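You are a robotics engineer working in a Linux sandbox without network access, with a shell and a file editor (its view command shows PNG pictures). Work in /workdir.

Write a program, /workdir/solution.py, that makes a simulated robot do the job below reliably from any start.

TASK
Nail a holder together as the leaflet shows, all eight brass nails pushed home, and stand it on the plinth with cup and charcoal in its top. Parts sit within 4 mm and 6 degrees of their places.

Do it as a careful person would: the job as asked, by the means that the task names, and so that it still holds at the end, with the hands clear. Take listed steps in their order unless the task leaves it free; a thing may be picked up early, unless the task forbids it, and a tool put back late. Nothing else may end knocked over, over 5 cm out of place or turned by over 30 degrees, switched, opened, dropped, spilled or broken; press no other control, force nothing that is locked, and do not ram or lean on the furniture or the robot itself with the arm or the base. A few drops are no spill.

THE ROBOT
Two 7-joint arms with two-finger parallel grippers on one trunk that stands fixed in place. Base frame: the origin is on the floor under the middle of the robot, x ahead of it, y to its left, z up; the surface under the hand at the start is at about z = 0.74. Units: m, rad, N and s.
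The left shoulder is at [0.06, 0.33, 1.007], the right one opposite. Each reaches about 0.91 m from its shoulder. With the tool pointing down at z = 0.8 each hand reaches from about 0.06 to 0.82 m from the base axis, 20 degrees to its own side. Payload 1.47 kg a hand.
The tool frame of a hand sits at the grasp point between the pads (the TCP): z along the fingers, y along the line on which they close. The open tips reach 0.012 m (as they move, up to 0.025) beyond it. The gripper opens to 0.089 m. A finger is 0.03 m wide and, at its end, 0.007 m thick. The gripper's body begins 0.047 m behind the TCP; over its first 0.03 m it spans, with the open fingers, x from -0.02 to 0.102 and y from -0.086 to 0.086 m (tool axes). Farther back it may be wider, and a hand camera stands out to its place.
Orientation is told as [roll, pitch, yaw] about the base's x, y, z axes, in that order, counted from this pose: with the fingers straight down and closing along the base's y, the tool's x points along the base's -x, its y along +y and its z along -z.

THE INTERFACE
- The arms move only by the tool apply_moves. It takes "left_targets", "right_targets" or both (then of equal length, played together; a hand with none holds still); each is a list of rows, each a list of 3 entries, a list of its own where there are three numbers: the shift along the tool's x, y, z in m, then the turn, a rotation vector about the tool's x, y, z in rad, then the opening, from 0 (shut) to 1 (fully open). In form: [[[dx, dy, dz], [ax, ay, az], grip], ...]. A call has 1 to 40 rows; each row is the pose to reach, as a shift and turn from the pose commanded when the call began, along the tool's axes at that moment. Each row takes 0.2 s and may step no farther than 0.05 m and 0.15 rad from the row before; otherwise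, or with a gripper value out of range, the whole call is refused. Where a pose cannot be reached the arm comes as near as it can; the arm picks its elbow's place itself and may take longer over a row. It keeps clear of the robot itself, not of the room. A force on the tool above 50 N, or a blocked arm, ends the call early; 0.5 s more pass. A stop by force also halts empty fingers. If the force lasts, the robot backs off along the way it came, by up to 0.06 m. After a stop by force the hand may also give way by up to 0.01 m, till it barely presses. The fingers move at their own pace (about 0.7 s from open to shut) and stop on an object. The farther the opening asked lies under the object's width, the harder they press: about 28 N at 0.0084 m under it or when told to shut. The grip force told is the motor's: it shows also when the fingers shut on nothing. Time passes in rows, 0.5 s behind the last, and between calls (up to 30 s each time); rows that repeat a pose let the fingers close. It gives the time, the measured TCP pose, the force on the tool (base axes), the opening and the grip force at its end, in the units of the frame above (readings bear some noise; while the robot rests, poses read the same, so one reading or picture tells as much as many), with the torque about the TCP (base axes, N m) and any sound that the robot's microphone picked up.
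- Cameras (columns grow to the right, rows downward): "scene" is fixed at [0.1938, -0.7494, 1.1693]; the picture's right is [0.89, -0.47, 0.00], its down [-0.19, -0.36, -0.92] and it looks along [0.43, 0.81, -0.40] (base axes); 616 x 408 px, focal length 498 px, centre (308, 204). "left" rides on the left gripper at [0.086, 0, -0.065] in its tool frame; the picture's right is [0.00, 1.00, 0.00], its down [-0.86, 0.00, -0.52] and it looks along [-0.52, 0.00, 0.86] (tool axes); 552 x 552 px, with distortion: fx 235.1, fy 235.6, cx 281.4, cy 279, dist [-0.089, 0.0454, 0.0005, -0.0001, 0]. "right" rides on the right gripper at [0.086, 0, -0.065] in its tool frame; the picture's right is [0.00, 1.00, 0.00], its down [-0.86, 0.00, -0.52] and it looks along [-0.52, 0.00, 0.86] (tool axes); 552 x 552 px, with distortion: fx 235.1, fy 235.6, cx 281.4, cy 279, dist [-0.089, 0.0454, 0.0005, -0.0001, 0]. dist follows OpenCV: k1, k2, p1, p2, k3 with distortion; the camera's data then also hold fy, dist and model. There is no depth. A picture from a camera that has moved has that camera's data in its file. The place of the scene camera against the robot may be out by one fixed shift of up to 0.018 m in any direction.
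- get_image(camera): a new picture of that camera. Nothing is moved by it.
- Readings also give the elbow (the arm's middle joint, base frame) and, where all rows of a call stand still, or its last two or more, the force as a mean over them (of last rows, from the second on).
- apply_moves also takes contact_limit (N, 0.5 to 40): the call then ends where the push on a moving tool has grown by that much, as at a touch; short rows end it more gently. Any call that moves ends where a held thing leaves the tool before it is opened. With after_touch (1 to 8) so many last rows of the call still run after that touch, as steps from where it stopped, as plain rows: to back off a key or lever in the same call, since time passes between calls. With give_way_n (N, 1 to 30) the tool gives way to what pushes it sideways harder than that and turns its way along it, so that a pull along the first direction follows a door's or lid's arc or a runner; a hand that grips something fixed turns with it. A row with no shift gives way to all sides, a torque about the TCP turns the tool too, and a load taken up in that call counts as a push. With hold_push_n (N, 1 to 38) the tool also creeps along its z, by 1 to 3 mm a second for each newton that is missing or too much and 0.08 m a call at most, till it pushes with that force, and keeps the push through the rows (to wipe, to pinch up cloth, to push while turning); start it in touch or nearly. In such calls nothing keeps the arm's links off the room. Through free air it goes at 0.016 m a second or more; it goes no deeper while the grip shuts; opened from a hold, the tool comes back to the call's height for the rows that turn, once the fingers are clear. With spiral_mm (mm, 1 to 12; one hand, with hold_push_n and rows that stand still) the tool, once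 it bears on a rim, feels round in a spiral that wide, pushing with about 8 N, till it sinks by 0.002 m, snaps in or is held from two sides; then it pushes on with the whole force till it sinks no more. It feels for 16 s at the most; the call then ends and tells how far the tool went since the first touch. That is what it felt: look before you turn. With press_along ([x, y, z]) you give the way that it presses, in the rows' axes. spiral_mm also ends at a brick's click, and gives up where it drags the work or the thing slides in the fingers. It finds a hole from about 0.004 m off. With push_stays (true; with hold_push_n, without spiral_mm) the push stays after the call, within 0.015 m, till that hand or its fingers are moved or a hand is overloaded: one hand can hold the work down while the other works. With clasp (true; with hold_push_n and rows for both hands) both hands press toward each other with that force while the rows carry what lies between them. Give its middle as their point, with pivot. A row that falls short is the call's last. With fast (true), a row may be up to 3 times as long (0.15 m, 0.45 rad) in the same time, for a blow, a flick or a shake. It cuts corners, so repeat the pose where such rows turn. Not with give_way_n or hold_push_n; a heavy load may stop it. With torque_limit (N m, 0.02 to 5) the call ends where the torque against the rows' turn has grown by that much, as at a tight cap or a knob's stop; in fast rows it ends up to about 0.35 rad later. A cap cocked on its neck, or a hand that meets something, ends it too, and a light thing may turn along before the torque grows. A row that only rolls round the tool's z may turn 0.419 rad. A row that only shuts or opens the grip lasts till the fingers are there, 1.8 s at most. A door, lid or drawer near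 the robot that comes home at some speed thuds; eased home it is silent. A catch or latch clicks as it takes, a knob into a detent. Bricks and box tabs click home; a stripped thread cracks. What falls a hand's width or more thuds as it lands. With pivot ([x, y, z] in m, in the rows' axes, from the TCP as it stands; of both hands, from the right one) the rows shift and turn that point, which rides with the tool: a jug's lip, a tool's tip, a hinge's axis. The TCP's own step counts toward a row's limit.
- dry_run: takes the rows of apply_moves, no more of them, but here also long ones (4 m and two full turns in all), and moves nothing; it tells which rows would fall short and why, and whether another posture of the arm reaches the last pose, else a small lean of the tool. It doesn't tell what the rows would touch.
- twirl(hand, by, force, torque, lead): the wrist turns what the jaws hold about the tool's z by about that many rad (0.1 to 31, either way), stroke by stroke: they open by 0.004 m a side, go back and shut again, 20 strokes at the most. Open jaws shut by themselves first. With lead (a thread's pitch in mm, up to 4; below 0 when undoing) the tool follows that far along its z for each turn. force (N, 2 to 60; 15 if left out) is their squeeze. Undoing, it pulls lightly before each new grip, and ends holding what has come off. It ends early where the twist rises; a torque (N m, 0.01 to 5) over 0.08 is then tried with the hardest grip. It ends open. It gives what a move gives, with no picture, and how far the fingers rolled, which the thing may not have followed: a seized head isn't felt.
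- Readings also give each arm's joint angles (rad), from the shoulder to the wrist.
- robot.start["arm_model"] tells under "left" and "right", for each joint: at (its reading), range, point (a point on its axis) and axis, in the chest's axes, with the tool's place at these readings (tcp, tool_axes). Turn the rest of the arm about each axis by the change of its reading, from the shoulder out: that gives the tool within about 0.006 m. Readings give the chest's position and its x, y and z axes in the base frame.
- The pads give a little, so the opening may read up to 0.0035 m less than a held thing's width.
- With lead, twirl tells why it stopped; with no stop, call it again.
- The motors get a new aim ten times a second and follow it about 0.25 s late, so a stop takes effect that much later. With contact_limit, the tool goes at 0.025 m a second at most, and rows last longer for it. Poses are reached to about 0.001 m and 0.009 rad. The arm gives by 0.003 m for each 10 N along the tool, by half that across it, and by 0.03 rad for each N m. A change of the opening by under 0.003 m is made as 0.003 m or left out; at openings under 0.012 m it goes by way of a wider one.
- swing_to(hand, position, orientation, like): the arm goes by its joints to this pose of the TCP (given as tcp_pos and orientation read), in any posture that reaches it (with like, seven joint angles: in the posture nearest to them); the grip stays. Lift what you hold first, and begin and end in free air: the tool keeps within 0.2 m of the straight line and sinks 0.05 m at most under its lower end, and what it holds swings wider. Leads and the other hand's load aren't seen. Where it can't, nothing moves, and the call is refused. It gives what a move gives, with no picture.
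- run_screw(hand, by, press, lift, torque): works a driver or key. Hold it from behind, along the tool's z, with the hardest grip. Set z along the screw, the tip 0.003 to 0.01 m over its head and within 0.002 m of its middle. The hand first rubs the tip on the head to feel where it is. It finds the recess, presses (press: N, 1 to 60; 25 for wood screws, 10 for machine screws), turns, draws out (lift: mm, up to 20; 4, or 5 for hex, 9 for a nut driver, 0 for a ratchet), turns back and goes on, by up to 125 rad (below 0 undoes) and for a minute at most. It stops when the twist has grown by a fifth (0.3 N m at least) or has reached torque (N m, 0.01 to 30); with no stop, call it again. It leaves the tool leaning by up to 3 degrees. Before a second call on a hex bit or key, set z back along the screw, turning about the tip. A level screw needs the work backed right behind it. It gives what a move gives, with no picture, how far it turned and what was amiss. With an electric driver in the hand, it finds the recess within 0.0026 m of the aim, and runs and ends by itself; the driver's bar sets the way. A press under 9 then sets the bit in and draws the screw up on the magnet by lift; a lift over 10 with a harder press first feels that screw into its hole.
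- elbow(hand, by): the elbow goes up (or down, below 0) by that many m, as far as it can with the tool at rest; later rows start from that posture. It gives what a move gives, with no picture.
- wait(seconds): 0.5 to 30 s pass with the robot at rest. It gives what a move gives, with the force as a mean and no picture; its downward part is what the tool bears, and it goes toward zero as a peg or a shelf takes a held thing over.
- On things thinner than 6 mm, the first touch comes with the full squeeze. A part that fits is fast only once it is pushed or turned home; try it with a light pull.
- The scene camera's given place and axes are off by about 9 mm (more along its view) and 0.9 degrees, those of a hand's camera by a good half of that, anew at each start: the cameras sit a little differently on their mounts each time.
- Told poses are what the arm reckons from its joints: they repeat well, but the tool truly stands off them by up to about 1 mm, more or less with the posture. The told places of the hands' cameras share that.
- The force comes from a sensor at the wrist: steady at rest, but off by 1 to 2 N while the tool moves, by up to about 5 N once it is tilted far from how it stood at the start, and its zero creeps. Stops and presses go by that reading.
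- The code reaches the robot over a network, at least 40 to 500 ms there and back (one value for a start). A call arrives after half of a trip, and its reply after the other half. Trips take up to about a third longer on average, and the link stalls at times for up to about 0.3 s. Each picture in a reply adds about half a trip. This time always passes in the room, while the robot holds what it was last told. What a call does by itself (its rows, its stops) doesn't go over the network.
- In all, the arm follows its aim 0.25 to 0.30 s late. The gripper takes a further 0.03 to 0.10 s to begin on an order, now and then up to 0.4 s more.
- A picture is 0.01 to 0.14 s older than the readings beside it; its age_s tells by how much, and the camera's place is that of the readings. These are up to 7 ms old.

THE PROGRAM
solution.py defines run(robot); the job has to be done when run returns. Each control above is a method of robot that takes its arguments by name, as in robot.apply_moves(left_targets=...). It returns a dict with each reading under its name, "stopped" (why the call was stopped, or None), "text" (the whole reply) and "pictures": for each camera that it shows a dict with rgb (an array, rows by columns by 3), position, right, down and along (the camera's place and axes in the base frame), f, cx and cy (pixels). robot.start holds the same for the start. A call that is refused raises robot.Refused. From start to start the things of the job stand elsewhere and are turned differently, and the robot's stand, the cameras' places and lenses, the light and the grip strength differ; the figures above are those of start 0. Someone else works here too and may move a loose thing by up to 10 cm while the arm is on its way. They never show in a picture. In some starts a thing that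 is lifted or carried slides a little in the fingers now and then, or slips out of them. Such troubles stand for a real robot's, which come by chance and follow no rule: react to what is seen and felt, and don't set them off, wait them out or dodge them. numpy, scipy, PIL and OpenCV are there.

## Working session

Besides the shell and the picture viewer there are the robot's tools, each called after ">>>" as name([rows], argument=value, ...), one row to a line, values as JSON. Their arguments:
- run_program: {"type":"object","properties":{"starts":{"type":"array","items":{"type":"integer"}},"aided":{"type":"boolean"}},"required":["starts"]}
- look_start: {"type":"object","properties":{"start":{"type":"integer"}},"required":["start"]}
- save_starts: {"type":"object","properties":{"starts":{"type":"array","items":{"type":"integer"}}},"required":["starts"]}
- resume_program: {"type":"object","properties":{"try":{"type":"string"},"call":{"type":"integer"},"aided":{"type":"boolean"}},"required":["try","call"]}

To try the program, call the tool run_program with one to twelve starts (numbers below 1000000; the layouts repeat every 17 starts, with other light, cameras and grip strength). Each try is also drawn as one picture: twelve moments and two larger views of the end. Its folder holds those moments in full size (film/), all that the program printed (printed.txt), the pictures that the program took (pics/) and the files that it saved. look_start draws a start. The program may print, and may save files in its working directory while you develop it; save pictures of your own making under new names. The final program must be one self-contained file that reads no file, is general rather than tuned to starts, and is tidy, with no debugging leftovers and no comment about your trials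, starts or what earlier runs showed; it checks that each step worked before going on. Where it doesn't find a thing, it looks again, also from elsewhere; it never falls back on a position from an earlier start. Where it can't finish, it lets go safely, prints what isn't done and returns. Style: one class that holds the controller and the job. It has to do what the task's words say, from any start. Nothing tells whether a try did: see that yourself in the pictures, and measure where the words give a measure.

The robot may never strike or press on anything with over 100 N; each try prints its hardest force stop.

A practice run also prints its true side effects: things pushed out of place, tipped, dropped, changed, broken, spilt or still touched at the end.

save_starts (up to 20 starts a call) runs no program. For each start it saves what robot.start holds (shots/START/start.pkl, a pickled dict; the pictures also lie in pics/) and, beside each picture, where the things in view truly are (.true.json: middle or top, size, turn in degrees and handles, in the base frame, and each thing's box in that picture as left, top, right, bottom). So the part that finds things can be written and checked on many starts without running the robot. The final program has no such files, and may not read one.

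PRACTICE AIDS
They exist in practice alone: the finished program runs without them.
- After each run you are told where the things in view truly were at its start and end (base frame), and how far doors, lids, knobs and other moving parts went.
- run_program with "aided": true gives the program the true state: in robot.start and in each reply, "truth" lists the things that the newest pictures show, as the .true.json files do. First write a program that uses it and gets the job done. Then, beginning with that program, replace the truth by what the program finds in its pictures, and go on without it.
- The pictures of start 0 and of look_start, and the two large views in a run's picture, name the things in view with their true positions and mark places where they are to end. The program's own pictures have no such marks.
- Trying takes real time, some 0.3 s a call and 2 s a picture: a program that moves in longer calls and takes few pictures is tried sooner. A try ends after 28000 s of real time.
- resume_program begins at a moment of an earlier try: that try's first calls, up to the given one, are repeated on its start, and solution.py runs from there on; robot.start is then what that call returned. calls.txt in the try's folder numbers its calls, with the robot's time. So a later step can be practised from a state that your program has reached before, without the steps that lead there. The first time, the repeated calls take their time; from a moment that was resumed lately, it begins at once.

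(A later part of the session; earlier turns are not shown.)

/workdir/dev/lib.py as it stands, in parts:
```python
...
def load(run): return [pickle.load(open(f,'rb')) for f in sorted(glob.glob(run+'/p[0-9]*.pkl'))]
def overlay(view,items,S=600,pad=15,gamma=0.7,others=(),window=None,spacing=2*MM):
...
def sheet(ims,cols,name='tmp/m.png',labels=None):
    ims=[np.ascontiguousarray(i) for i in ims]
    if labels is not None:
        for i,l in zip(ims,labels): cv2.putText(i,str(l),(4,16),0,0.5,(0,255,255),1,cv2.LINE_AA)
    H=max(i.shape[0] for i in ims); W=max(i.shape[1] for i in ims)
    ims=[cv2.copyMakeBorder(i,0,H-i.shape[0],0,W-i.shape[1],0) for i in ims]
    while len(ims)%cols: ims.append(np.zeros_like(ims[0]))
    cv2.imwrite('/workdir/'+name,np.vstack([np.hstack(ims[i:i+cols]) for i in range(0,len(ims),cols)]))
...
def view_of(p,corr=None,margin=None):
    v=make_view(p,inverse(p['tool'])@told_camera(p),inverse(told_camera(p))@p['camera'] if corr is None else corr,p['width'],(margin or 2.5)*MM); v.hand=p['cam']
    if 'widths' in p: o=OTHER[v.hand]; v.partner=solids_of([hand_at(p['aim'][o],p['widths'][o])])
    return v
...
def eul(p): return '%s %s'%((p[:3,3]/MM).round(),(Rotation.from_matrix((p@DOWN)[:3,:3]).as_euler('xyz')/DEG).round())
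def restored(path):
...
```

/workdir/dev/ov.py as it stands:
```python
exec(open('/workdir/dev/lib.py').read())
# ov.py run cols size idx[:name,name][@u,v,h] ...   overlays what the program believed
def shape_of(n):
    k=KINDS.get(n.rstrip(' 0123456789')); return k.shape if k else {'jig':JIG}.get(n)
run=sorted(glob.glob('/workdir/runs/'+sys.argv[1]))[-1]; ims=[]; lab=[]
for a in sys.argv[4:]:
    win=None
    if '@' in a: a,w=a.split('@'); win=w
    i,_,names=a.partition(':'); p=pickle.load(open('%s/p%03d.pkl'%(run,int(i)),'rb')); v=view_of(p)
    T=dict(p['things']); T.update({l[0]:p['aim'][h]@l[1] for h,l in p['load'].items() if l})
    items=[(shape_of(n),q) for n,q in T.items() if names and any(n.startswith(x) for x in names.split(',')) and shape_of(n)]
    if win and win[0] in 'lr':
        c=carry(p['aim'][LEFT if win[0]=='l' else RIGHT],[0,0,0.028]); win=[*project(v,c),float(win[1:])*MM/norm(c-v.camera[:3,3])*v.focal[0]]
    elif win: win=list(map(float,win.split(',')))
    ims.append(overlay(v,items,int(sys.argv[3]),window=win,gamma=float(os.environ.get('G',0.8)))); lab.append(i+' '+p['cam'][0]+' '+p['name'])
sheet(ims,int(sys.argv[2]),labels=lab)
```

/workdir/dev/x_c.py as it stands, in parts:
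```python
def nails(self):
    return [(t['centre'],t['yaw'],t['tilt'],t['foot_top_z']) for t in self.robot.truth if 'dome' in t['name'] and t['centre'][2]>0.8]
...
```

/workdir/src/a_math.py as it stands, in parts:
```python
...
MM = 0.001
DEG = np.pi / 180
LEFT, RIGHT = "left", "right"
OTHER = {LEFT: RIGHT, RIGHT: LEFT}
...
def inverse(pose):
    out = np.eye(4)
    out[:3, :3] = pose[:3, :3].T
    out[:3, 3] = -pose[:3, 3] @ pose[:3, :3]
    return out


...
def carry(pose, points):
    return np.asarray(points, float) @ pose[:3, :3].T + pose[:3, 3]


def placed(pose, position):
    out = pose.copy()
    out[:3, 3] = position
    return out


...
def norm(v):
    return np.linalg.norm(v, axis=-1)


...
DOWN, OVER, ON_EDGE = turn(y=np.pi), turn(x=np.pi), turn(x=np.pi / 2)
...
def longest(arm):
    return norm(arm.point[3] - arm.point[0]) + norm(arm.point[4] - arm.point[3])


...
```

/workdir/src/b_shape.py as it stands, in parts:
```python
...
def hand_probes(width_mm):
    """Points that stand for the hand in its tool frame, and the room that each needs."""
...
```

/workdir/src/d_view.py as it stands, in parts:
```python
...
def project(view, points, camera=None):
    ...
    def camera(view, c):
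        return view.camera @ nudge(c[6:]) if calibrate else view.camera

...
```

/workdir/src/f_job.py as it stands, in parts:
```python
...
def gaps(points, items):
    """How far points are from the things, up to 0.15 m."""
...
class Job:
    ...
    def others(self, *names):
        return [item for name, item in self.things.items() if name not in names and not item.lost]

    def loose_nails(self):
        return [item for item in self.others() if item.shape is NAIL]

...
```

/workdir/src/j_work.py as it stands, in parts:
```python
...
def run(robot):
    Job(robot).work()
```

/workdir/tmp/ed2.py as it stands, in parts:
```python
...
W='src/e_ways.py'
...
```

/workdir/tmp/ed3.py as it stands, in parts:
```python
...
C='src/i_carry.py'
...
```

View /workdir/tmp/m.png

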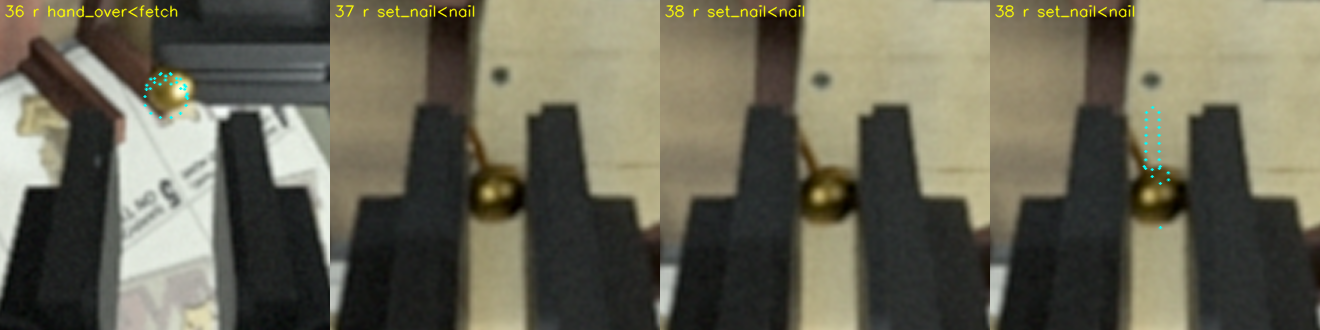

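```bash
cd /workdir && cat > dev/nails.py <<'EOF'
exec(open('/workdir/dev/lib.py').read())
# nails.py size cols run... : crops of every hand-over (near) and set_nail picture
S=int(sys.argv[1]); ims=[]; lab=[]
for r in sys.argv[3:]:
    r,_,only=r.partition(':')
    for f in sorted(glob.glob('/workdir/runs/%s/p[0-9]*.pkl'%r)):
        if only and str(int(f[-7:-4])) not in only.split(','): continue
        p=pickle.load(open(f,'rb'))
        if only or p['name'].startswith('set_nail'):
            v=view_of(p); h=p['cam'] if p['load'][p['cam']] else OTHER[p['cam']]
            c=carry(p['aim'][h]@p['load'][h][1],[0,0,0.008]) if p['load'][h] else carry(p['aim'][p['cam']],[0,0,.06])
            ims.append(overlay(v,[],S,window=[*project(v,c),float(os.environ.get('H',17))*MM/norm(c-v.camera[:3,3])*v.focal[0]],gamma=0.7)); lab.append(r[9:]+':'+str(int(f[-7:-4]))+' #%d'%p['call'])
sheet(ims,int(sys.argv[2]),labels=lab)
EOF
python3 dev/nails.py 130 10 020_start2 020_start5 020_start6
```

```text
(no output)
```

View /workdir/tmp/m.png

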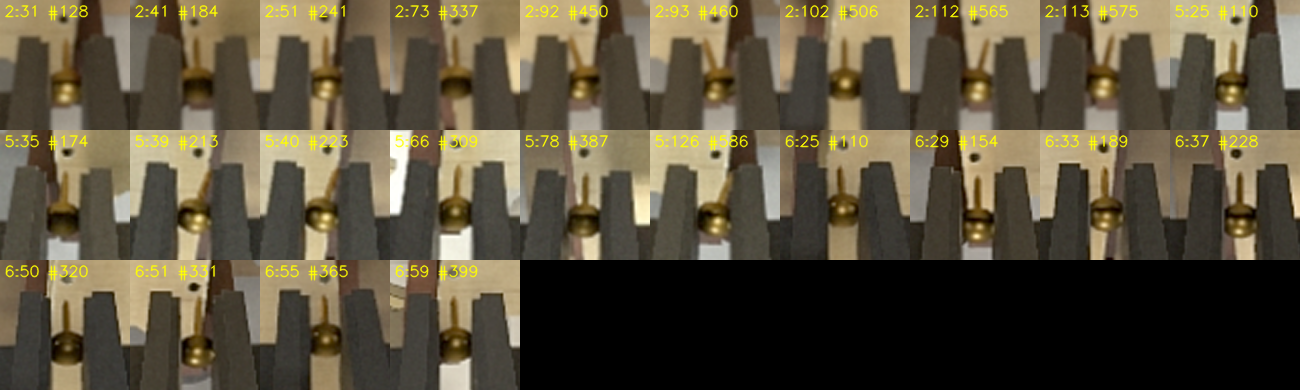

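```bash
cd /workdir && dev/L 020_start6 318 324 165; echo; dev/G 020_start2 0 20 120 | grep "nail "; dev/L 020_start2 78 84 165; dev/L 020_start2 139 143 165; grep -n "hardest" runs/020_start2/log.txt | awk '{k=$0; sub(/.*so far: /,"",k); sub(/,.*/,"",k); if(k!=p){print; p=k}}' | cut -c1-330
```

```text
#318 757s move l <[380.6 -31.8 872.5] [-0.1 -3.4 0]> e [-0.6 0.5 6.2] F [-1.2 0.3 -0.4] w 8.8 28 stopped in row 25 (left hand): CONTACT
#319 758s move l <[380.6 -39.1 880.3] [-0.1 -3.4 0]> e [-0.2 0.2 -0.2] F [-1.2 0.3 -0.9] w 8.8 28
#320 758s pic 50 l set_nail<nail
#320 758s refit keyhole panel 2 0.8424 <[433.9 -5.1 833.2] [-0 -3.4 0]> by [0.5749 0.4857 0.0908] [-0.0458 -0.1386 -0.0088] 3
#320 758s hole [-0.6988 -0.1001 -0.0403] 0.218
#320 758s refit nail 3 0.658 <[381.8 -38.9 861.7] [176.6 0.2 90]> by [0.0519 0.2166 0] [0.0987 -0.0184 -0] True
#320 758s in hand <[-0.1 0.2 18.6] [-0 -0.1 90]> nominal <[0 0 20.6] [0 0 90]>
#321 759s move l <[380.2 -38.6 874.8] [-0.1 -3.4 0]> e [-0.4 0.5 -0.7] F [-1.5 0.1 -0.9] w 8.8 27.5
#322 762s move l <[380.9 -39.1 867.8] [-0.1 -3.4 0]> e [-0.2 0 0.3] F [-1.3 0.1 -0.8] w 8.8 27.5
#323 766s move l <[383.5 -40.1 863.3] [-0.2 -3.8 0.1]> e [1.6 -1 9.8] F [-1.9 0.5 -0.5] w 8.8 27.8 stopped in row 19 (left hand): CONTACT
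#323 766s pushed to [-1.0873 2.3644 9.3508] [-1.9 0.5 -0.5]
#324 768s move l <[381.3 -40.5 898.1] [-0.3 -3.8 0.1]> e [2 -1.4 0.6] F [-1.4 0 -1] w 8.8 27.9
#324 768s TROUBLE a nail doesn't go into the side panel 
#324 768s === STATE 324 trouble

#78 180s pic 21 l place<persist
#78 180s base 0.688 <[-0.4 -0.5 -0.1] [0.1 0 0]>
#78 180s sits keyhole panel 1 0.7841 <[0.8 0 0.1] [0 0.1 -0.1]>
#78 180s === STATE 78 after lay keyhole panel 1 on
#78 180s === STEP push nail 1 home in keyhole panel 1
#78 180s fetch nail 7 right 8.6897 left 1.5501 <[481.1 211.7 862.3] [-0.1 3.4 179.8]>
#79 188s swing r <[625.8 2.8 878.5] [10.1 9.9 -10.1]> e [0.2 -0.4 -0] F [-0.4 -0.1 0.3] w 88.7 0.2 q [0.3 0.8 0.2 1.2 0.1 1.2 -2.5]
#80 190s move r <[625.4 3.6 864.1] [10.1 9.9 -10.1]> e [-0.2 0.4 0.6] F [-0.5 0 0.2] w 88.7 0.1
#81 190s pic 22 r take<fetch
#81 190s refit nail 7 0.9376 <[600.8 12.8 744.4] [175.1 90 163.5]> by [0.5484 0.0506 -0.0751] [0.0004 0.0014 0.051] True
#82 191s move r <[625.9 3.2 863.5] [10.1 10 -9.6]> e [-0.3 -0 0.1] F [-0.4 0 0.3] w 7.1 0.1
#83 196s move r <[625.9 3.4 787.3] [10.2 9.9 -9.6]> e [-0.3 0.2 21.9] F [-0.3 0.3 0.3] w 7.1 0.1 stopped in row 5 (right hand): CONTACT
#84 197s move r <[625.5 2.6 862.9] [10 10 -9.7]> e [-0.7 -0.6 -0.5] F [-0.4 0 -0.3] w 7.1 0
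#84 197s TROUBLE the right hand met something 
#84 197s === STATE 84 trouble
#139 360s move r <[625.5 2.5 863.7] [10.1 9.9 -10.4]> e [0 -0.4 0.2] F [-0.5 0.6 0.2] w 88.4 0.1
#140 360s pic 32 r take<fetch
#140 360s refit nail 9 0.9296 <[601.1 13 744.5] [174.1 90 161.6]> by [0.9312 0.2368 0.0367] [0.0001 0.0002 -0.1866] True
#141 362s move r <[625.9 2.4 863.8] [10 9.9 -10.9]> e [-0.5 -0.6 0.3] F [-0.4 0.7 -0.1] w 7.1 0.1
#142 366s move r <[626 2.1 786.6] [10.1 9.9 -10.9]> e [-0.4 -0.9 21.1] F [-0.6 -0.4 -0.5] w 7.1 0 stopped in row 5 (right hand): CONTACT
#143 368s move r <[625.9 2.4 864.3] [10 9.8 -10.9]> e [-0.5 -0.6 0.8] F [-0.4 0.4 -0.2] w 7.1 0
#143 368s TROUBLE the right hand met something 
#143 368s === STATE 143 trouble
390:#280 801s   . move r <[618.4 21.9 817.5] [0.6 3.6 -54.9]> e [4.9 1.6 -84.2] F [0.8 0.4 0.8] w 42.8 0 stops so far: 1, the hardest at 62 N stopped in row 3 (right hand): the force on the tool passed its limit at 62 N (the readings are from after the stop); the commanded pose is now the measured one
555:#404 1135s   . move r <[612.2 3.3 769.3] [-0.4 -2.7 91.1]> e [0.4 -0.1 1.9] F [0.8 1 1] w 4.4 26.2 stops so far: 2, the hardest at 62 N stopped in row 1 (right hand): the force on the tool passed its limit at 50 N (the readings are from after the stop); the commanded pose is now the measured one
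```

```bash
cd /workdir && dev/L 020_start2 274 281 150 | grep -v pic; dev/L 020_start2 400 406 150| grep -v pic;  python3 dev/ov.py 020_start2 3 440 "22:nail,plinth,jig@276,276,276" "24:nail,plinth,jig@276,276,276" "26:nail,plinth,jig@276,276,276"
```

```text
#274 793s swing r <[624.5 7.5 847.5] [0 4.7 -53.5]> e [-0.3 0 0.7] F [0.2 0 -0.7] w 88.7 0 q [0.4 0.8 0.1 1.3 -0 1.1 -1.7]
#275 794s move r <[624.2 7.5 812.8] [0 4.7 -53.6]> e [-0.6 0 1] F [0.3 0.7 0.2] w 88.7 0.1
#276 794s refit nail 12 0.8407 <[598.2 27.2 744.5] [-62.2 90 -44.4]> by [-11.3123 12.8841 -0.0095] [-0 -0 -0.0155] True
#277 796s move r <[619 24 812.4] [1.1 4.2 -54.4]> e [5.5 3.7 0.7] F [16.7 11.2 -7.6] w 29.6 9.1
#278 798s move r <[619.9 24.9 812.5] [1.3 3.9 -54.5]> e [6.4 4.6 48.8] F [1.1 -0.9 -0.2] w 27.2 0 stopped in row 1 (right hand): CONTACT
#279 799s move r <[619.1 23.6 812.2] [1.2 4.7 -53.8]> e [5.6 3.3 0.5] F [18.6 12.5 -9] w 29.9 10.7
#279 799s TROUBLE the right hand met something 
#279 799s === STATE 279 trouble
#280 801s move r <[618.4 21.9 817.5] [0.6 3.6 -54.9]> e [4.9 1.6 -84.2] F [0.8 0.4 0.8] w 42.8 0 stops so far: 1, the hardest at 62 N stopped in row 3
#281 805s move r <[618.2 20.9 893.1] [0.1 4.1 -54.5]> e [-0.2 -1 -4.4] F [-0.2 0.8 -0.3] w 25.8 0.1 stops so far: 1, the hardest at 62 N
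#400 1128s move r <[610.9 2.7 807.1] [-0.3 -2.7 89.9]> e [-0.2 -0.3 0.7] F [0.2 0.5 0] w 88.4 0.1 stops so far: 1, the hardest at 62 N
#401 1128s refit nail 13 0.8504 <[611.8 13.2 744.4] [-68.7 90 24.7]> by [0.5062 0.3373 -0.1277] [0.0001 -0.0003 1.3311] True
#402 1130s move r <[611.8 3.5 806.8] [-0.4 -2.7 91.1]> e [-0 0.1 0.5] F [0.1 0.2 0.2] w 13.3 0.1 stops so far: 1, the hardest at 62 N
#403 1134s move r <[612.3 3.6 767.4] [-0.4 -2.7 91.1]> e [0.5 0.2 4.1] F [0.5 0.5 0.7] w 13.3 0.1 stops so far: 1, the hardest at 62 N stopped in row 
#404 1135s move r <[612.2 3.3 769.3] [-0.4 -2.7 91.1]> e [0.4 -0.1 1.9] F [0.8 1 1] w 4.4 26.2 stops so far: 2, the hardest at 62 N stopped in row 1 (
#405 1141s move r <[612.1 3.2 882.9] [-0.4 -2.7 91.1]> e [0.3 -0.2 1.6] F [-0.1 0.4 -0.4] w 4.4 26 stops so far: 2, the hardest at 62 N
#406 1143s swing l <[419.8 300.5 959.6] [0.1 -0.1 -135]> e [-0.2 0.5 -0.4] F [0.1 -0.3 -0.3] w 88.7 0.1 q [0.1 -0.4 -0 2.4 -0 1.1 0.9] stops so far: 2
```

View /workdir/tmp/m.png

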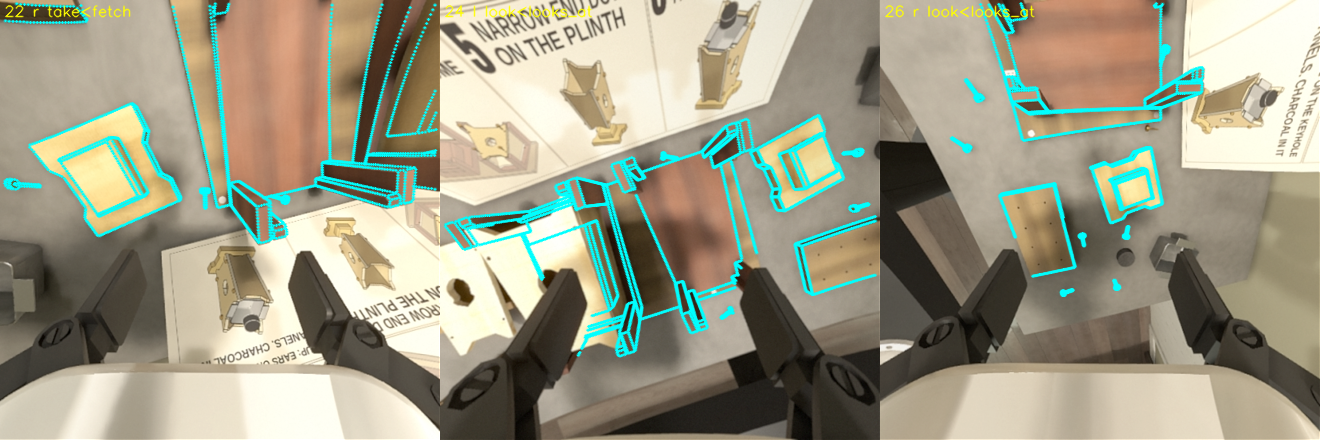

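```bash
cd /workdir && cat > tmp/t.py <<'EOF'
exec(open('dev/lib.py').read())
self=restored('runs/020_start2/state0078.pkl')
def P(p,e): 
    T=np.eye(4); T[:3,:3]=Rotation.from_euler('xyz',np.array(e)*DEG).as_matrix(); return placed(T@DOWN,np.array(p)*MM)
for pose,w in ((P([625.9,3.4,787.3],[10.2,9.9,-9.6]),7),(P([626,2.1,786.6],[10.1,9.9,-10.9]),7),(P([619.9,24.9,812.5],[1.3,3.9,-54.5]),27)):
    pts,room=hand_probes(w); W=carry(pose,pts)
    for it in self.others():
        g=gaps(W,[it])-room; i=g.argmin()
        if g[i]<0.03: print(it.name,round(g[i]/MM,1),'probe',(pts[i]/MM).round(),'room',room[i]/MM,'at',(W[i]/MM).round())
    J=self.things['jig']; C=carry(J.pose,J.shape.corners); L=carry(inverse(pose),C); k=(norm(L[:,:2])<0.07)&(C[:,2]>.83); print(np.unique((L[k]/MM).round(),axis=0).tolist())
for n in self.loose_nails(): print(n.name,eul(n.pose@DOWN)[:18],n.pose[:3,2].round(2))
print(eul(self.things['leaflet'].pose@DOWN),eul(J.pose@DOWN), longest(self.arm[LEFT]), carry(inverse(self.arm[LEFT].tool),self.arm[LEFT].point[4]))
EOF
python3 tmp/t.py
```

```text
table 19.0 probe [-13. -10.  25.] room 0.0 at [633.  -4. 759.]
jig 0.9 probe [ 20.  50. -47.] room 1.5 at [623.  45. 845.]
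leaflet 21.6 probe [-56.  16. -80.] room 2.0 at [694.  -7. 859.]
plinth 13.5 probe [  8. -10.  22.] room 0.0 at [613.  -1. 766.]
nail 7 14.6 probe [ -6. -10.  25.] room 0.0 at [627.  -3. 760.]
[[20.0, 40.0, -46.0], [22.0, 48.0, -45.0], [22.0, 49.0, -42.0], [22.0, 50.0, -44.0], [24.0, 59.0, -42.0], [28.0, 49.0, -43.0], [29.0, 48.0, -40.0], [29.0, 58.0, -41.0], [31.0, 57.0, -38.0], [44.0, 37.0, -41.0], [45.0, 45.0, -40.0], [45.0, 46.0, -36.0]]
table 18.3 probe [-13. -10.  25.] room 0.0 at [633.  -5. 758.]
jig 2.0 probe [ 20.  50. -47.] room 1.5 at [624.  44. 844.]
leaflet 21.4 probe [-56.  16. -80.] room 2.0 at [694.  -9. 858.]
plinth 12.7 probe [ 16. -10.  21.] room 0.0 at [606.  -1. 767.]
nail 7 13.9 probe [ -6. -10.  25.] room 0.0 at [627.  -4. 759.]
[[22.0, 41.0, -47.0], [23.0, 49.0, -45.0], [23.0, 50.0, -42.0], [24.0, 51.0, -44.0], [25.0, 60.0, -43.0], [29.0, 50.0, -44.0], [31.0, 49.0, -41.0], [31.0, 58.0, -42.0], [32.0, 58.0, -39.0], [45.0, 38.0, -42.0], [47.0, 45.0, -40.0], [47.0, 47.0, -37.0]]
jig 0.8 probe [16. 14. 17.] room 0.5 at [622.  46. 797.]
plinth 29.6 probe [-13. -20.  25.] room 0.0 at [610.   4. 786.]
[[11.0, 7.0, -30.0], [17.0, 12.0, -29.0], [19.0, 13.0, -26.0], [20.0, 14.0, -29.0], [23.0, 9.0, -28.0], [24.0, 7.0, -25.0], [27.0, -11.0, -27.0], [27.0, 19.0, -28.0], [30.0, 14.0, -28.0], [31.0, 12.0, -25.0], [33.0, -7.0, -27.0], [35.0, -6.0, -24.0]]
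nail 1 [351.  24. 744.] [ [-0.68  0.74  0.  ]
nail 2 [ 523. -272.  745. [-0.17  0.99  0.  ]
nail 3 [ 415. -256.  745. [0.99 0.14 0.  ]
nail 4 [388.  77. 744.] [ [-0.36  0.93 -0.  ]
nail 5 [633. 103. 744.] [ [-0.47 -0.88  0.  ]
nail 6 [ 476. -139.  745. [-0.03 -1.    0.  ]
nail 7 [600.  13. 745.] [ [ 0.98 -0.2  -0.  ]
nail 8 [ 552. -159.  745. [ 0.29  0.96 -0.  ]
[657. 157. 743.] [-0. -0.  0.] [532. 171. 740.] [ 0.  0. -0.] 0.648888990255257 [ 0.06736564  0.03520963 -0.24688273]<sys>:0: UserWarning: Gimbal lock detected. Setting third angle to zero since it is not possible to uniquely determine all angles.
```

```bash
cd /workdir && grep "calibrated" runs/020_start*/log.txt | sed 's/runs.020_//; s/.log.txt//' | cut -c1-80
```

```text
start0:#26 45s calibrated right 0.7512 <[582.8 119.6 740] [0 0 -0]> <[-0 -1.8 -2
start0:#26 45s calibrated left 0.7813 <[582.5 119 740] [0 0 0.1]> <[3.1 -2.1 -0.
start12:#25 41s calibrated right 0.769 <[733.6 169.1 740] [0 0 -0.1]> <[-3.6 -3.
start12:#25 41s calibrated left 0.7174 <[733.3 170.9 740] [0 0 0.2]> <[2.6 1.5 6
start16:#25 39s calibrated right 0.729 <[632.8 70.6 740] [0 0 0.1]> <[-0.6 4.5 -
start16:#25 39s calibrated left 0.7488 <[634.8 70.2 740] [0 -0 0.3]> <[-3.5 10.1
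start2:#25 42s calibrated right 0.7418 <[533.9 170.1 740] [0 -0 -0]> <[2.8 6.8 -
start2:#25 42s calibrated left 0.6864 <[532.4 170.8 740] [0 0 -0.1]> <[-0.9 0.2 
start4:#25 38s calibrated right 0.7831 <[483.2 20.6 740] [0 -0 0.2]> <[-1.3 0.2 
start4:#25 38s calibrated left 0.7168 <[483.1 20.4 740] [0 0 0]> <[-3.9 0.2 5.8]
start5:#25 42s calibrated right 0.7166 <[482.7 121.1 740] [0 0 0.2]> <[-1.3 5.1 
start5:#25 42s calibrated left 0.771 <[483.1 120.7 740] [0 0 0.3]> <[0.8 -2.5 -2
start6:#25 38s calibrated right 0.7759 <[434.2 70.1 740] [0 -0 -0]> <[-5.6 1.9 0
start6:#25 38s calibrated left 0.779 <[433 70 740] [-0 0 -0]> <[-1.6 -1 0.5] [-0
start8:#25 39s calibrated right 0.7887 <[583.6 219.2 740] [0 0 -0.1]> <[0.9 1.6 
start8:#25 39s calibrated left 0.6863 <[582.7 220.4 740] [0 0 0.2]> <[-4.3 2.6 -
```

```bash
cd /workdir && dev/G 020_start12 78 530 125 | grep -v "hole \|in hand\|refit keyhole\|refused\|pushed\|pressed" | sed 's/ by\[/ [/; s/\] \[[^]]*\] True//' 
```

```text
#79 168s base 0.68 <[-0.2 -0.3 0] [0 0 0]>
#79 168s drag nail 4 right <[-10.1 -11.4 24.8] [-19.2 31.2 -164.9]> [20 -34.64 0] 5.49
#82 202s refit nail 4 0.75 <[820.4 13.1 744.5] [167.6 90 -105.5]> [-1.04 -0.24 0.02
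#99 241s nail 0.19 0.84 <[824 13.3 744.5] [-110.2 90 0]>
#99 241s TROUBLE there is no way to shift the nail 9 
#101 275s aside nail 7 left 3.32 7.98 <[553.2 200.4 744.5] [-128 90 0]>
#104 309s refit nail 7 0.94 <[610.9 202.1 744.6] [177.1 90 -143.9]> [0.35 1.34 0.06
#127 352s nail 0.13 0.92 <[555.6 199.4 744.5] [-128.7 90 0]>
#127 352s fetch nail 10 right 2.39 left 1.53 <[682 211.4 862.4] [-0 3.4 -179.7]>
#130 362s refit nail 10 0.94 <[556.7 198.1 744.6] [16.3 90 144.8]> [1.14 -1.37 0.08
#141 383s refit nail 10 0.90 <[594.2 -79.8 960.2] [155 41.1 69.5]> [-0.40 -0.87 0.57
#152 404s refit nail 10 0.72 <[682.3 210.9 862.7] [-176.8 0.1 -89.5]> [0.05 0.70 0
#160 424s drag nail 9 right <[-9.3 -13.5 24.2] [-27.6 28.9 -179.8]> [-20 -34.64 0] 5.64
#164 462s refit nail 9 0.80 <[823 12.3 744.5] [178 90 -71.5]> [-1.05 -0.90 -0.01
#182 500s nail 0.21 0.85 <[824 13.1 744.5] [-107 90 0]>
#182 500s drag nail 11 right <[-12.8 -9.9 24.5] [-27.5 19 175.8]> [-0 -40 0] 6.31
#185 533s refit nail 11 0.82 <[823.1 11.8 744.5] [-172.2 90 -66.8]> [-0.80 -1.23 0.04
#204 573s nail 0.20 0.89 <[824.4 12.4 744.5] [17.9 90 0]>
#204 573s drag nail 12 right <[-10.8 -9.7 26.1] [-8.2 42.4 -149.1]> [10.35 -38.63 0] 2.01
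#207 607s refit nail 12 0.90 <[823.3 10.7 744.4] [173.3 90 152.2]> [-1.06 -1.73 -0.13
#224 641s nail 0.22 0.84 <[827.7 11.9 744.5] [17.4 90 0]>
#224 641s drag nail 13 right <[-7.4 -12.6 25.7] [-15.1 34.1 -161]> [-28.28 -28.28 0] 2.51
#227 673s refit nail 13 0.89 <[826.1 11.1 744.5] [3.6 90 -14.1]> [-1.63 -0.84 -0.02
#244 712s nail 0.22 0.79 <[828.8 10 744.5] [-123.5 90 0]>
#244 712s drag nail 14 right <[-5 -9.7 28] [-12.9 32.8 -154.1]> [-10.35 -38.63 0] 1.81
#247 745s refit nail 14 0.69 <[827.7 10 744.6] [-123.6 90 -1.9]> [-1.14 -0.05 0.09
#266 786s nail 0.20 0.77 <[829.5 8.6 744.5] [-121.3 90 0]>
#266 786s drag nail 15 right <[-6.6 -11.3 26.8] [-11.4 35.9 -152.1]> [-28.28 -28.28 0] 1.94
#269 820s refit nail 15 0.71 <[828.5 7.6 744.5] [178.7 90 -63.4]> [-0.94 -0.99 -0.01
#289 860s nail 0.18 0.90 <[827 10.5 744.5] [10.9 90 0]>
#289 860s TROUBLE there is no way to hold the nail 16 
#290 862s aside nail 2 right 3.05 6.40 <[554.6 -259.6 744.5] [110.9 90 0]>
#294 895s refit nail 2 0.95 <[597.2 42.4 744.5] [177.8 90 -112.9]> [0.50 -0.03 -0.01
#315 936s nail 0.20 0.91 <[553.3 -258.5 744.5] [113.6 90 0]>
#315 936s fetch nail 17 right 0.02 left 1.53 <[681.5 278.4 862.8] [-0.2 3.5 -179.6]>
#317 942s refit nail 17 0.93 <[554.1 -257.4 744.4] [6.3 90 -107.3]> [0.75 1.03 -0.05
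#327 959s refit nail 17 0.85 <[673.9 -80.4 899.6] [159.1 43 75.3]> [0.52 -0.50 0.09
#337 979s refit nail 17 0.64 <[681.3 278.8 861.2] [176.8 -0.1 90.4]> [-0.30 0.21 0
#345 999s drag nail 16 right <[-12.3 -5.8 26.1] [16.9 31.6 -114.8]> [-10.35 -38.63 0] 4.39
#349 1036s refit nail 16 0.92 <[826 9.2 744.4] [-177.9 90 172.5]> [-1.03 -1.34 -0.10
#369 1082s nail 0.19 0.87 <[826.9 10.6 744.5] [9.3 90 0]>
#369 1082s drag nail 18 right <[-8.1 -7.1 28.2] [-10.4 34.9 -151.3]> [-0 -40 0] 1.95
#372 1115s refit nail 18 0.93 <[825.7 8.9 744.4] [12.4 90 3]> [-1.14 -1.67 -0.08
#389 1150s nail 0.22 0.81 <[829.3 10 744.5] [0.8 90 0]>
#389 1150s drag nail 19 right <[-8.1 -12.4 25.3] [-22.6 22.2 174.1]> [10.35 -38.63 0] 6.45
#392 1183s refit nail 19 0.93 <[827.6 8.7 744.5] [22.5 90 17.4]> [-1.66 -1.26 -0.04
#409 1221s nail 0.22 0.90 <[832.5 7.7 744.5] [-15.7 90 0]>
#409 1221s drag nail 20 right <[-11.6 -5 26.6] [12.2 29.9 -118.4]> [-20 -34.64 0] 2.49
#412 1256s refit nail 20 0.92 <[831.7 6.3 744.6] [-175.3 90 -158.8]> [-0.84 -1.39 0.14
#429 1291s nail 0.21 0.85 <[833 7.5 744.5] [-15.6 90 0]>
#429 1291s drag nail 21 right <[-11.9 1.4 27.5] [25.3 19 -103.7]> [10.35 -38.63 0] 2.34
#432 1325s refit nail 21 0 <[833 7.5 744.5] [-15.6 90 0]> [0 0 0
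#432 1325s TROUBLE the nail 21 isn't where it was 
#446 1349s nail 0.21 0.83 <[832.8 6.8 744.5] [-12.8 90 0]>
#446 1349s fetch nail 5 right 2.89 left 6.30 <[778.4 203.5 868.1] [0.4 11.6 -179.8]>
#449 1357s refit nail 5 0.94 <[650.7 -9.9 744.6] [119.7 90 -86.3]> [-0.52 0.60 0.06
#453 1365s TROUBLE the right hand missed the nail 5 
#469 1393s nail 0.19 0.91 <[650 -10.1 744.5] [-153.4 90 0]>
#469 1393s aside nail 8 left 3.02 7.02 <[553.4 150.4 744.5] [64.7 90 0]>
#471 1425s refit nail 8 0.93 <[576.7 131.9 744.5] [-174.1 90 -147]> [0.88 0.99 0.00
#495 1473s nail 0.15 0.94 <[553.6 150.9 744.5] [65 90 0]>
#495 1473s fetch nail 24 right 1.08 left 6.85 <[778.4 203.5 868.1] [-0.4 -11.6 0.2]>
#499 1486s refit nail 24 0.95 <[554.3 149.5 744.5] [-178.5 90 115.4]> [0.69 -1.38 -0.02
#503 1494s TROUBLE the right hand missed the nail 24 
#515 1509s nail 0.18 0.88 <[553.9 150.6 744.5] [63.2 90 0]>
#515 1509s fetch nail 25 right 1.08 left 7.28 <[778.8 201.8 868.1] [2.2 10.9 -149.5]>
#520 1522s refit nail 25 0.89 <[554.2 149.4 744.5] [-179 90 118.6]> [0.30 -1.20 0.02
#524 1530s TROUBLE the right hand missed the nail 25 
```

```bash
cd /workdir && (dev/L 020_start12 450 452 130; dev/L 020_start12 500 502 130; dev/L 020_start6 413 415 130;  dev/L 020_start6 440 442 130; dev/L 020_start2 196 199 130; echo ok-picks; for s in 0 2 4 5 6 8 12; do grep -A4 "take<fetch" runs/020_start$s/log.txt | grep -A3 "refit nail" | grep move | sed 's/^#\([0-9]*\) [0-9]*s   . move/\1/; s/stopped.*//' | awk -v s=$s 'NR%3==2{a=$1" "$2" z"$5" "$6" "$7" e"$12} NR%3==0{printf "%s:%s w%s | ",s,a,$(NF-1)}'; echo; done) | grep -v pic
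```

```text
#450 1358s move r <[627.2 -3 853.6] [-9.9 5 153.3]> e [0.4 -0.2 0.6] F [0.3 0.4 -0.2] w 8.4 0
#451 1363s move r <[626.5 -2.9 767.1] [-9.9 5 153.3]> e [-0.3 -0.1 2.1] F [0.5 0.3 0.2] w 8.4 0 stopped in row 12 (right hand): CO
#452 1364s move r <[626.4 -3 767] [-9.9 5 153.3]> e [-0.4 -0.2 -0.1] F [0.4 0.4 0] w 0 21
#500 1487s move r <[564.4 127.2 811.5] [-0.1 4.9 -66]> e [0.2 0.3 0.2] F [0.6 0.6 -0.4] w 8.7 0.2
#501 1492s move r <[564.8 127.4 765.9] [-0.1 4.9 -66]> e [0.6 0.5 2.6] F [0.4 0.7 0.2] w 8.7 0.1 stopped in row 10 (right hand): C
#502 1492s move r <[564.8 127.4 766.2] [-0.1 4.9 -66]> e [0.6 0.5 0.3] F [0.6 0.6 0.4] w 0 20.9
#413 1020s move l <[273.2 -365.4 806.2] [-0.2 5 114.5]> e [-0.1 0.4 -0.1] F [-1.8 0.3 -0.1] w 7.6 0.1
#414 1023s move l <[273 -365.7 766] [-0.2 4.9 114.5]> e [-0.3 0.1 2.7] F [-2 0.5 0.2] w 7.6 0 stopped in row 10 (left hand): CONTA
#415 1024s move l <[272.9 -365.7 766.1] [-0.2 5 114.5]> e [-0.4 0.1 0.1] F [-1.9 0.6 0.3] w 0 22.6
#440 1068s move l <[268.6 -358.4 806] [0 9.9 116.1]> e [-0.2 0.4 -0.3] F [-1.5 0.3 -0.6] w 7.2 0.1
#441 1072s move l <[271.4 -365 767] [0.1 9.9 116]> e [-0 0.2 3.1] F [-2 0.2 -0.1] w 7.2 0.1 stopped in row 10 (left hand): CONTACT
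#442 1072s move l <[271.4 -365 766.9] [0.1 9.9 116]> e [0.2 -0.2 -0.1] F [-2 0.2 -0.5] w 0 21.9
#196 545s refit nail 10 0.8829 <[601 12.2 744.4] [-4 90 -15.7]> by [0.7899 -0.8997 -0.1428] [-0.0001 -0.0003 0.5469] True
#197 547s move r <[611.2 -0.9 817.4] [-3.8 45.1 -91.9]> e [0.2 -0.2 0.2] F [-1.2 -0.4 0.5] w 28.9 0.1
#198 550s move r <[611.6 -1 768.8] [-3.7 45.1 -91.9]> e [0.6 -0.3 4.6] F [-1.5 -0.2 0.8] w 28.9 0.1 stopped in row 10 (right hand)
#199 552s move r <[611.1 -0.8 769] [-3.8 45.1 -91.9]> e [0.1 -0.1 0.2] F [-1.1 -0.2 0.3] w 0 22.5
0:86 r z764.9] [0 -0 e2.6] w2 | 0:123 r z764.9] [0.1 0 e2.3] w2 | 0:156 r z764.9] [0 -0.1 e2.5] w2 | 0:188 r z764.9] [0.1 -0 e2.4] w2 | 
2:83 r z787.3] [10.2 9.9 e21.9] w7.1 | 2:107 r z765] [-0.1 0 e2.4] w2 | 2:142 r z786.6] [10.1 9.9 e21.1] w7.1 | 2:164 r z765] [-0.2 0.1 e2.7] w2 | 2:221 r z765.1] [0 -0 e2.7] w1.7 | 2:299 r z765] [0.1 0.1 e2.4] w62 | 2:317 r z765] [-0.1 -0.1 e2.3] w62 | 2:431 r z765] [-0.1 -0 e2.5] w62 | 2:487 r z765.3] [0 -0 e2.8] w62 | 2:521 r z782.2] [-0.1 -0.1 e19.7] w62 | 2:540 r z765.3] [-0.1 -0.1 e2.7] w62 | 
4:82 r z765.5] [0 -0.3 e2.7] w2 | 4:117 r z765.3] [-0.1 0 e2.7] w2 | 4:152 r z765.5] [0 -0 e3] w2 | 4:188 r z765.2] [0 0.1 e2.3] w2 | 4:276 r z765.2] [-0.2 0.1 e2.8] w2 | 4:342 l z764.7] [-0.1 0.1 e2.2] w1.5 | 
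5:84 r z765.2] [0 -0.2 e2.5] w2 | 5:123 r z765.3] [0.1 -0.1 e2.9] w2 | 5:147 r z765] [0.1 -0 e2.4] w1.6 | 5:187 r z765.3] [0 -0.3 e2.8] w2 | 5:290 r z765.5] [-0.2 0.1 e2.9] w2 | 5:322 r z765.3] [0.1 0.2 e2.8] w2 | 5:360 r z765.3] [-0.2 -0 e3] w2 | 5:459 r z765.2] [0 -0 e2.6] w2 | 5:480 r z765.5] [0.2 -0 e2.7] w0 | 5:562 r z765.4] [0 -0 e3] w2 | 
6:88 l z765] [0 0.1 e2.5] w2 | 6:125 r z764.9] [-0.1 -0 e2.5] w2 | 6:169 r z764.9] [0.1 0.1 e2.3] w2 | 6:203 r z765.1] [-0.1 0.1 e2.5] w2 | 6:294 r z764.5] [-0.2 -0.1 e1.9] w2 | 6:346 l z765] [0 0.2 e2.4] w2 | 6:380 r z764.8] [0 -0.1 e2.3] w1.6 | 6:414 l z766] [-0.2 4.9 e2.7] w0 | 6:441 l z767] [0.1 9.9 e3.1] w0 | 
8:144 r z764.5] [0 -0 e2] w1.9 | 8:249 r z764.4] [0.1 -0.1 e1.8] w0 | 8:268 r z764.5] [-0.1 -0.1 e1.9] w1.9 | 8:308 r z764.6] [0.1 -0.1 e2.1] w1.5 | 8:340 r z765.1] [-4.9 0.1 e1.8] w1.9 | 8:435 r z764.8] [-0.1 0.2 e2.1] w1.9 | 8:472 r z764.6] [-0.1 -0.2 e2.1] w1.9 | 8:503 r z764.4] [0.1 0.2 e2] w1.9 | 8:535 r z764.4] [0.1 0.1 e1.8] w0 | 8:555 r z764.1] [-0.1 -0.1 e1.6] w0 | 8:574 r z764.5] [0.1 -0.2 e1.8] w0 | 8:592 r z764.5] [0 -0 e1.9] w0 | 
12:132 r z765.4] [5.3 -0.1 e2] w1.7 | 12:319 r z764.9] [0.1 0.1 e2.5] w1.7 | 12:451 r z767.1] [-9.9 5 e2.1] w0 | 12:501 r z765.9] [-0.1 4.9 e2.6] w0 | 12:522 r z765.8] [0 5 e2.4] w0 | 
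```

```bash
cd /workdir && (dev/L 020_start5 124 125 140; dev/G 020_start5 126 145 110; dev/L 020_start5 333 340 140; dev/G 020_start5 341 358 110; dev/L 020_start5 460 461 140; dev/G 020_start5 462 479 110; dev/L 020_start2 300 301 100;  dev/G 020_start2 302 315 110;  dev/G 020_start5 225 287 110; dev/G 020_start8 80 140 110; dev/G 020_start8 160 248 110| grep -v "hole\|in hand\|pushed\|pressed") | grep -v "pic\|STATE"
```

```text
#124 298s move r <[343 -58.7 765.3] [0.2 -0.1 63.9]> e [-0.5 0.3 0] F [-0.1 0.2 0.2] w 2 23.7
#125 300s move r <[343.4 -59.4 786.3] [0.2 -0.2 63.9]> e [-0.1 -0.4 -19.1] F [-0.5 0 0.1] w 0 22.2 stopped in row 2 (right hand): the held t
#125 300s TROUBLE the nail 1 slipped out of the right hand 
#142 335s nail 0.19 0.92 <[334.7 -75.9 744.5] [-66 90 0]>
#142 335s fetch nail 4 right 0.18 left 1.68 <[431.7 229.7 862.2] [0 3.4 -179.7]>
#145 347s refit nail 4 0.95 <[295.5 19.1 744.6] [-176.1 90 33.5]> by[-0.44 -0.03 0.06] [0.00 -0.00 -1.13] True
#333 762s move l <[426.2 -66.7 914.2] [-44.8 15.2 0.1]> e [-0.6 -0.1 0.4] F [-0.5 0.1 -0.1] w 16 0
#334 763s move l <[426.1 -66.6 914.2] [-44.8 15.2 0.1]> e [-0.7 -0 0.4] F [-0.4 -0.2 -0.3] w 8.8 27.6
#335 765s move r <[422.6 -111 898.5] [21.1 -43 75.1]> e [-0.1 -0.1 -0.1] F [-1.1 0.4 -0.8] w 7.9 0.1
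#336 766s move r <[435.5 -160.7 945.9] [21.1 -43 75.1]> e [-0 -0.3 -0.5] F [-1.4 0.3 -0.8] w 7.9 0
#337 771s swing l <[391.3 -48.8 941.4] [-37.9 3.3 -3.8]> e [0.1 -0.1 -0.2] F [-0.6 -0.3 -0.3] w 8.8 27.8 q [-0.9 0.6 1.7 2.4 -0.1 0.5 -2.5]
#338 773s swing l <[582.2 43.7 1092] [-15.8 6 70.8]> e [0.2 0.1 0.3] F [-0.3 -0.4 0.2] w 8.8 27.5 q [-0.2 0.2 0.8 1.6 -0.2 1.1 -1.3]
#339 775s swing l <[591.6 143.8 1026.8] [-5.7 8 132]> e [12.1 -83.4 39.5] F [2 2.5 0.3] w 0 22.6 q [-0.1 0.2 0.5 1.7 -0.1 1.1 -0.4] heard: t
#340 777s wait l <[590.2 138.8 1026.5] [-5.6 8 131.2]> e [0 0 0] F [-0.8 -0.1 -0.1] w 0 23.2
#340 777s TROUBLE the nail 6 slipped out of the left hand 
#355 804s nail 0.23 0.87 <[590.6 186.5 744.5] [52.8 90 0]>
#355 804s fetch nail 3 right 0.92 left 1.56 <[530.7 237 868] [0 3.4 -179.7]>
#358 814s refit nail 3 0.94 <[377 -113.7 744.4] [178.7 90 -122.5]> by[0.54 0.76 -0.14] [-0.00 0.00 0.02] True
#460 1100s move r <[288.3 116.2 765.2] [0 -0 124.4]> e [-0.3 -0 0] F [-0.1 -0.1 -0.3] w 2 23.9
#461 1103s move r <[288.5 116.4 803.4] [-0.1 -0 124.4]> e [-0.1 0.2 -2.2] F [-0.1 0.1 -0.4] w 0 22.4 stopped in row 3 (right hand): the held
#461 1103s TROUBLE the nail 8 slipped out of the right hand 
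#473 1121s nail 0.29 0.81 <[323.9 -40.8 744.5] [-51.4 90 0]>
#473 1121s nail 0.21 0.49 <[277.3 133.7 744.5] [-125.3 90 0]>
#473 1121s fetch nail 12 right 0.73 left 1.54 <[432.1 11.9 862.2] [-0 -3.3 0.5]>
#478 1136s refit nail 12 0.83 <[277.4 133.6 744.8] [-177.6 90 -52.2]> by[0.15 -0.14 0.32] [-0.00 -0.00 0.01] T
#300 875s move r <[437.6 -252.5 765] [0.1 0.1 -171.2]> e [0.4 0.1 0] F [0.3 0.4 -0.3] w 2 23.9 stops
#301 877s move r <[437.8 -252.8 804.7] [0.1 0.2 -171.1]> e [0.6 -0.2 -0.9] F [0.2 0.7 -0.5] w 0 20.4
#301 877s TROUBLE the nail 3 slipped out of the right hand 
#312 896s nail 0.20 0.92 <[394.7 -261.9 744.5] [159.4 90 0]>
#312 896s fetch nail 8 right 0.77 left 1.53 <[581.4 287.7 868.4] [0.7 3.5 -180]>
#315 907s refit nail 8 0.94 <[552.6 -159.8 744.7] [-8.8 90 65.3]> by[0.29 -0.91 0.23] [0.00 -0.00 1.00] True
#225 539s TROUBLE a nail missed its hole 
#227 543s aside nail 9 left 0 1.72 <[314 -50.2 760] [179.8 -0.7 -135]>
#286 648s nail 0.17 0.42 <[323.9 -37.4 744.5] [95.3 90 0]>
#286 648s nail 0.10 0.64 <[537.2 367.3 744.5] [88.4 90 0]>
#286 648s TROUBLE a nail isn't to be seen 
#286 648s fetch nail 5 right 0.26 left 1.79 <[531.1 153.6 868.3] [-0.1 -3.3 0.5]>
#83 200s refit nail 7 0.92 <[464.7 147.6 744.6] [-178 90 -113.2]> by[1.30 0.20 0.10] [-0.00 0.00 2.05] True
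#99 231s nail 0.09 0.25 <[453 146 744.5] [14.1 90 0]>
#137 290s nail 0.16 0.46 <[461.1 146.1 744.5] [114.1 90 0]>
#137 290s nail 0.09 0.70 <[678.4 518 744.5] [-86.6 90 0]>
#137 290s nail 0.09 0.27 <[599.7 10.1 744.5] [164.7 90 0]>
#137 290s TROUBLE a nail isn't to be seen 
#138 294s fetch nail 4 right 0.75 left 1.54 <[532 261.1 862.7] [-0.1 3.3 -179.8]>
#165 357s refused 3 <[386.8 140.1 831] [-7.4 -21.2 39.3]> [-0.46 -0.35 1.17 2.75 -0.03 0.33 -1.72]
#166 359s refused 2 <[386.8 140.1 831] [-7.4 -21.2 39.3]> [-0.46 -0.35 1.17 2.75 -0.03 0.33 -1.72]
#174 374s refit nail 4 0.72 <[533.2 260.6 864] [-176.5 -0.2 -89.7]> by[0.05 0.56 0.00] [-0.15 -0.01 0] True
#182 394s aside nail 6 left 3.58 5.55 <[413.2 69.8 744.5] [-129.3 90 0]>
#191 436s refit nail 6 0.95 <[636.4 56.3 744.6] [-173.1 90 -134]> by[0.00 2.28 0.07] [-0.00 0.00 -0.22] True
#219 490s nail 0.28 0.76 <[459.8 146.2 744.5] [94.5 90 0]>
#219 490s nail 0.14 0.90 <[413.1 68 744.5] [-127.1 90 0]>
#219 490s aside nail 9 right 3.93 7.22 <[604.3 -249.5 744.5] [4.5 90 0]>
#223 518s refit nail 9 0.64 <[460.2 145.2 744.7] [1.9 90 -92.2]> by[0.35 -1.00 0.23] [-0.00 0.00 0.32] True
#245 562s nail 0.23 0.61 <[611 -250 744.5] [0.5 90 0]>
#245 562s fetch nail 11 right 0.01 left 1.82 <[531.4 328.4 862.7] [-0.1 3.3 -179.7]>
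#247 568s refit nail 11 0.77 <[612.4 -250 744.6] [1.4 90 2]> by[1.39 -0.03 0.12] [0.00 -0.00 1.03] True
```

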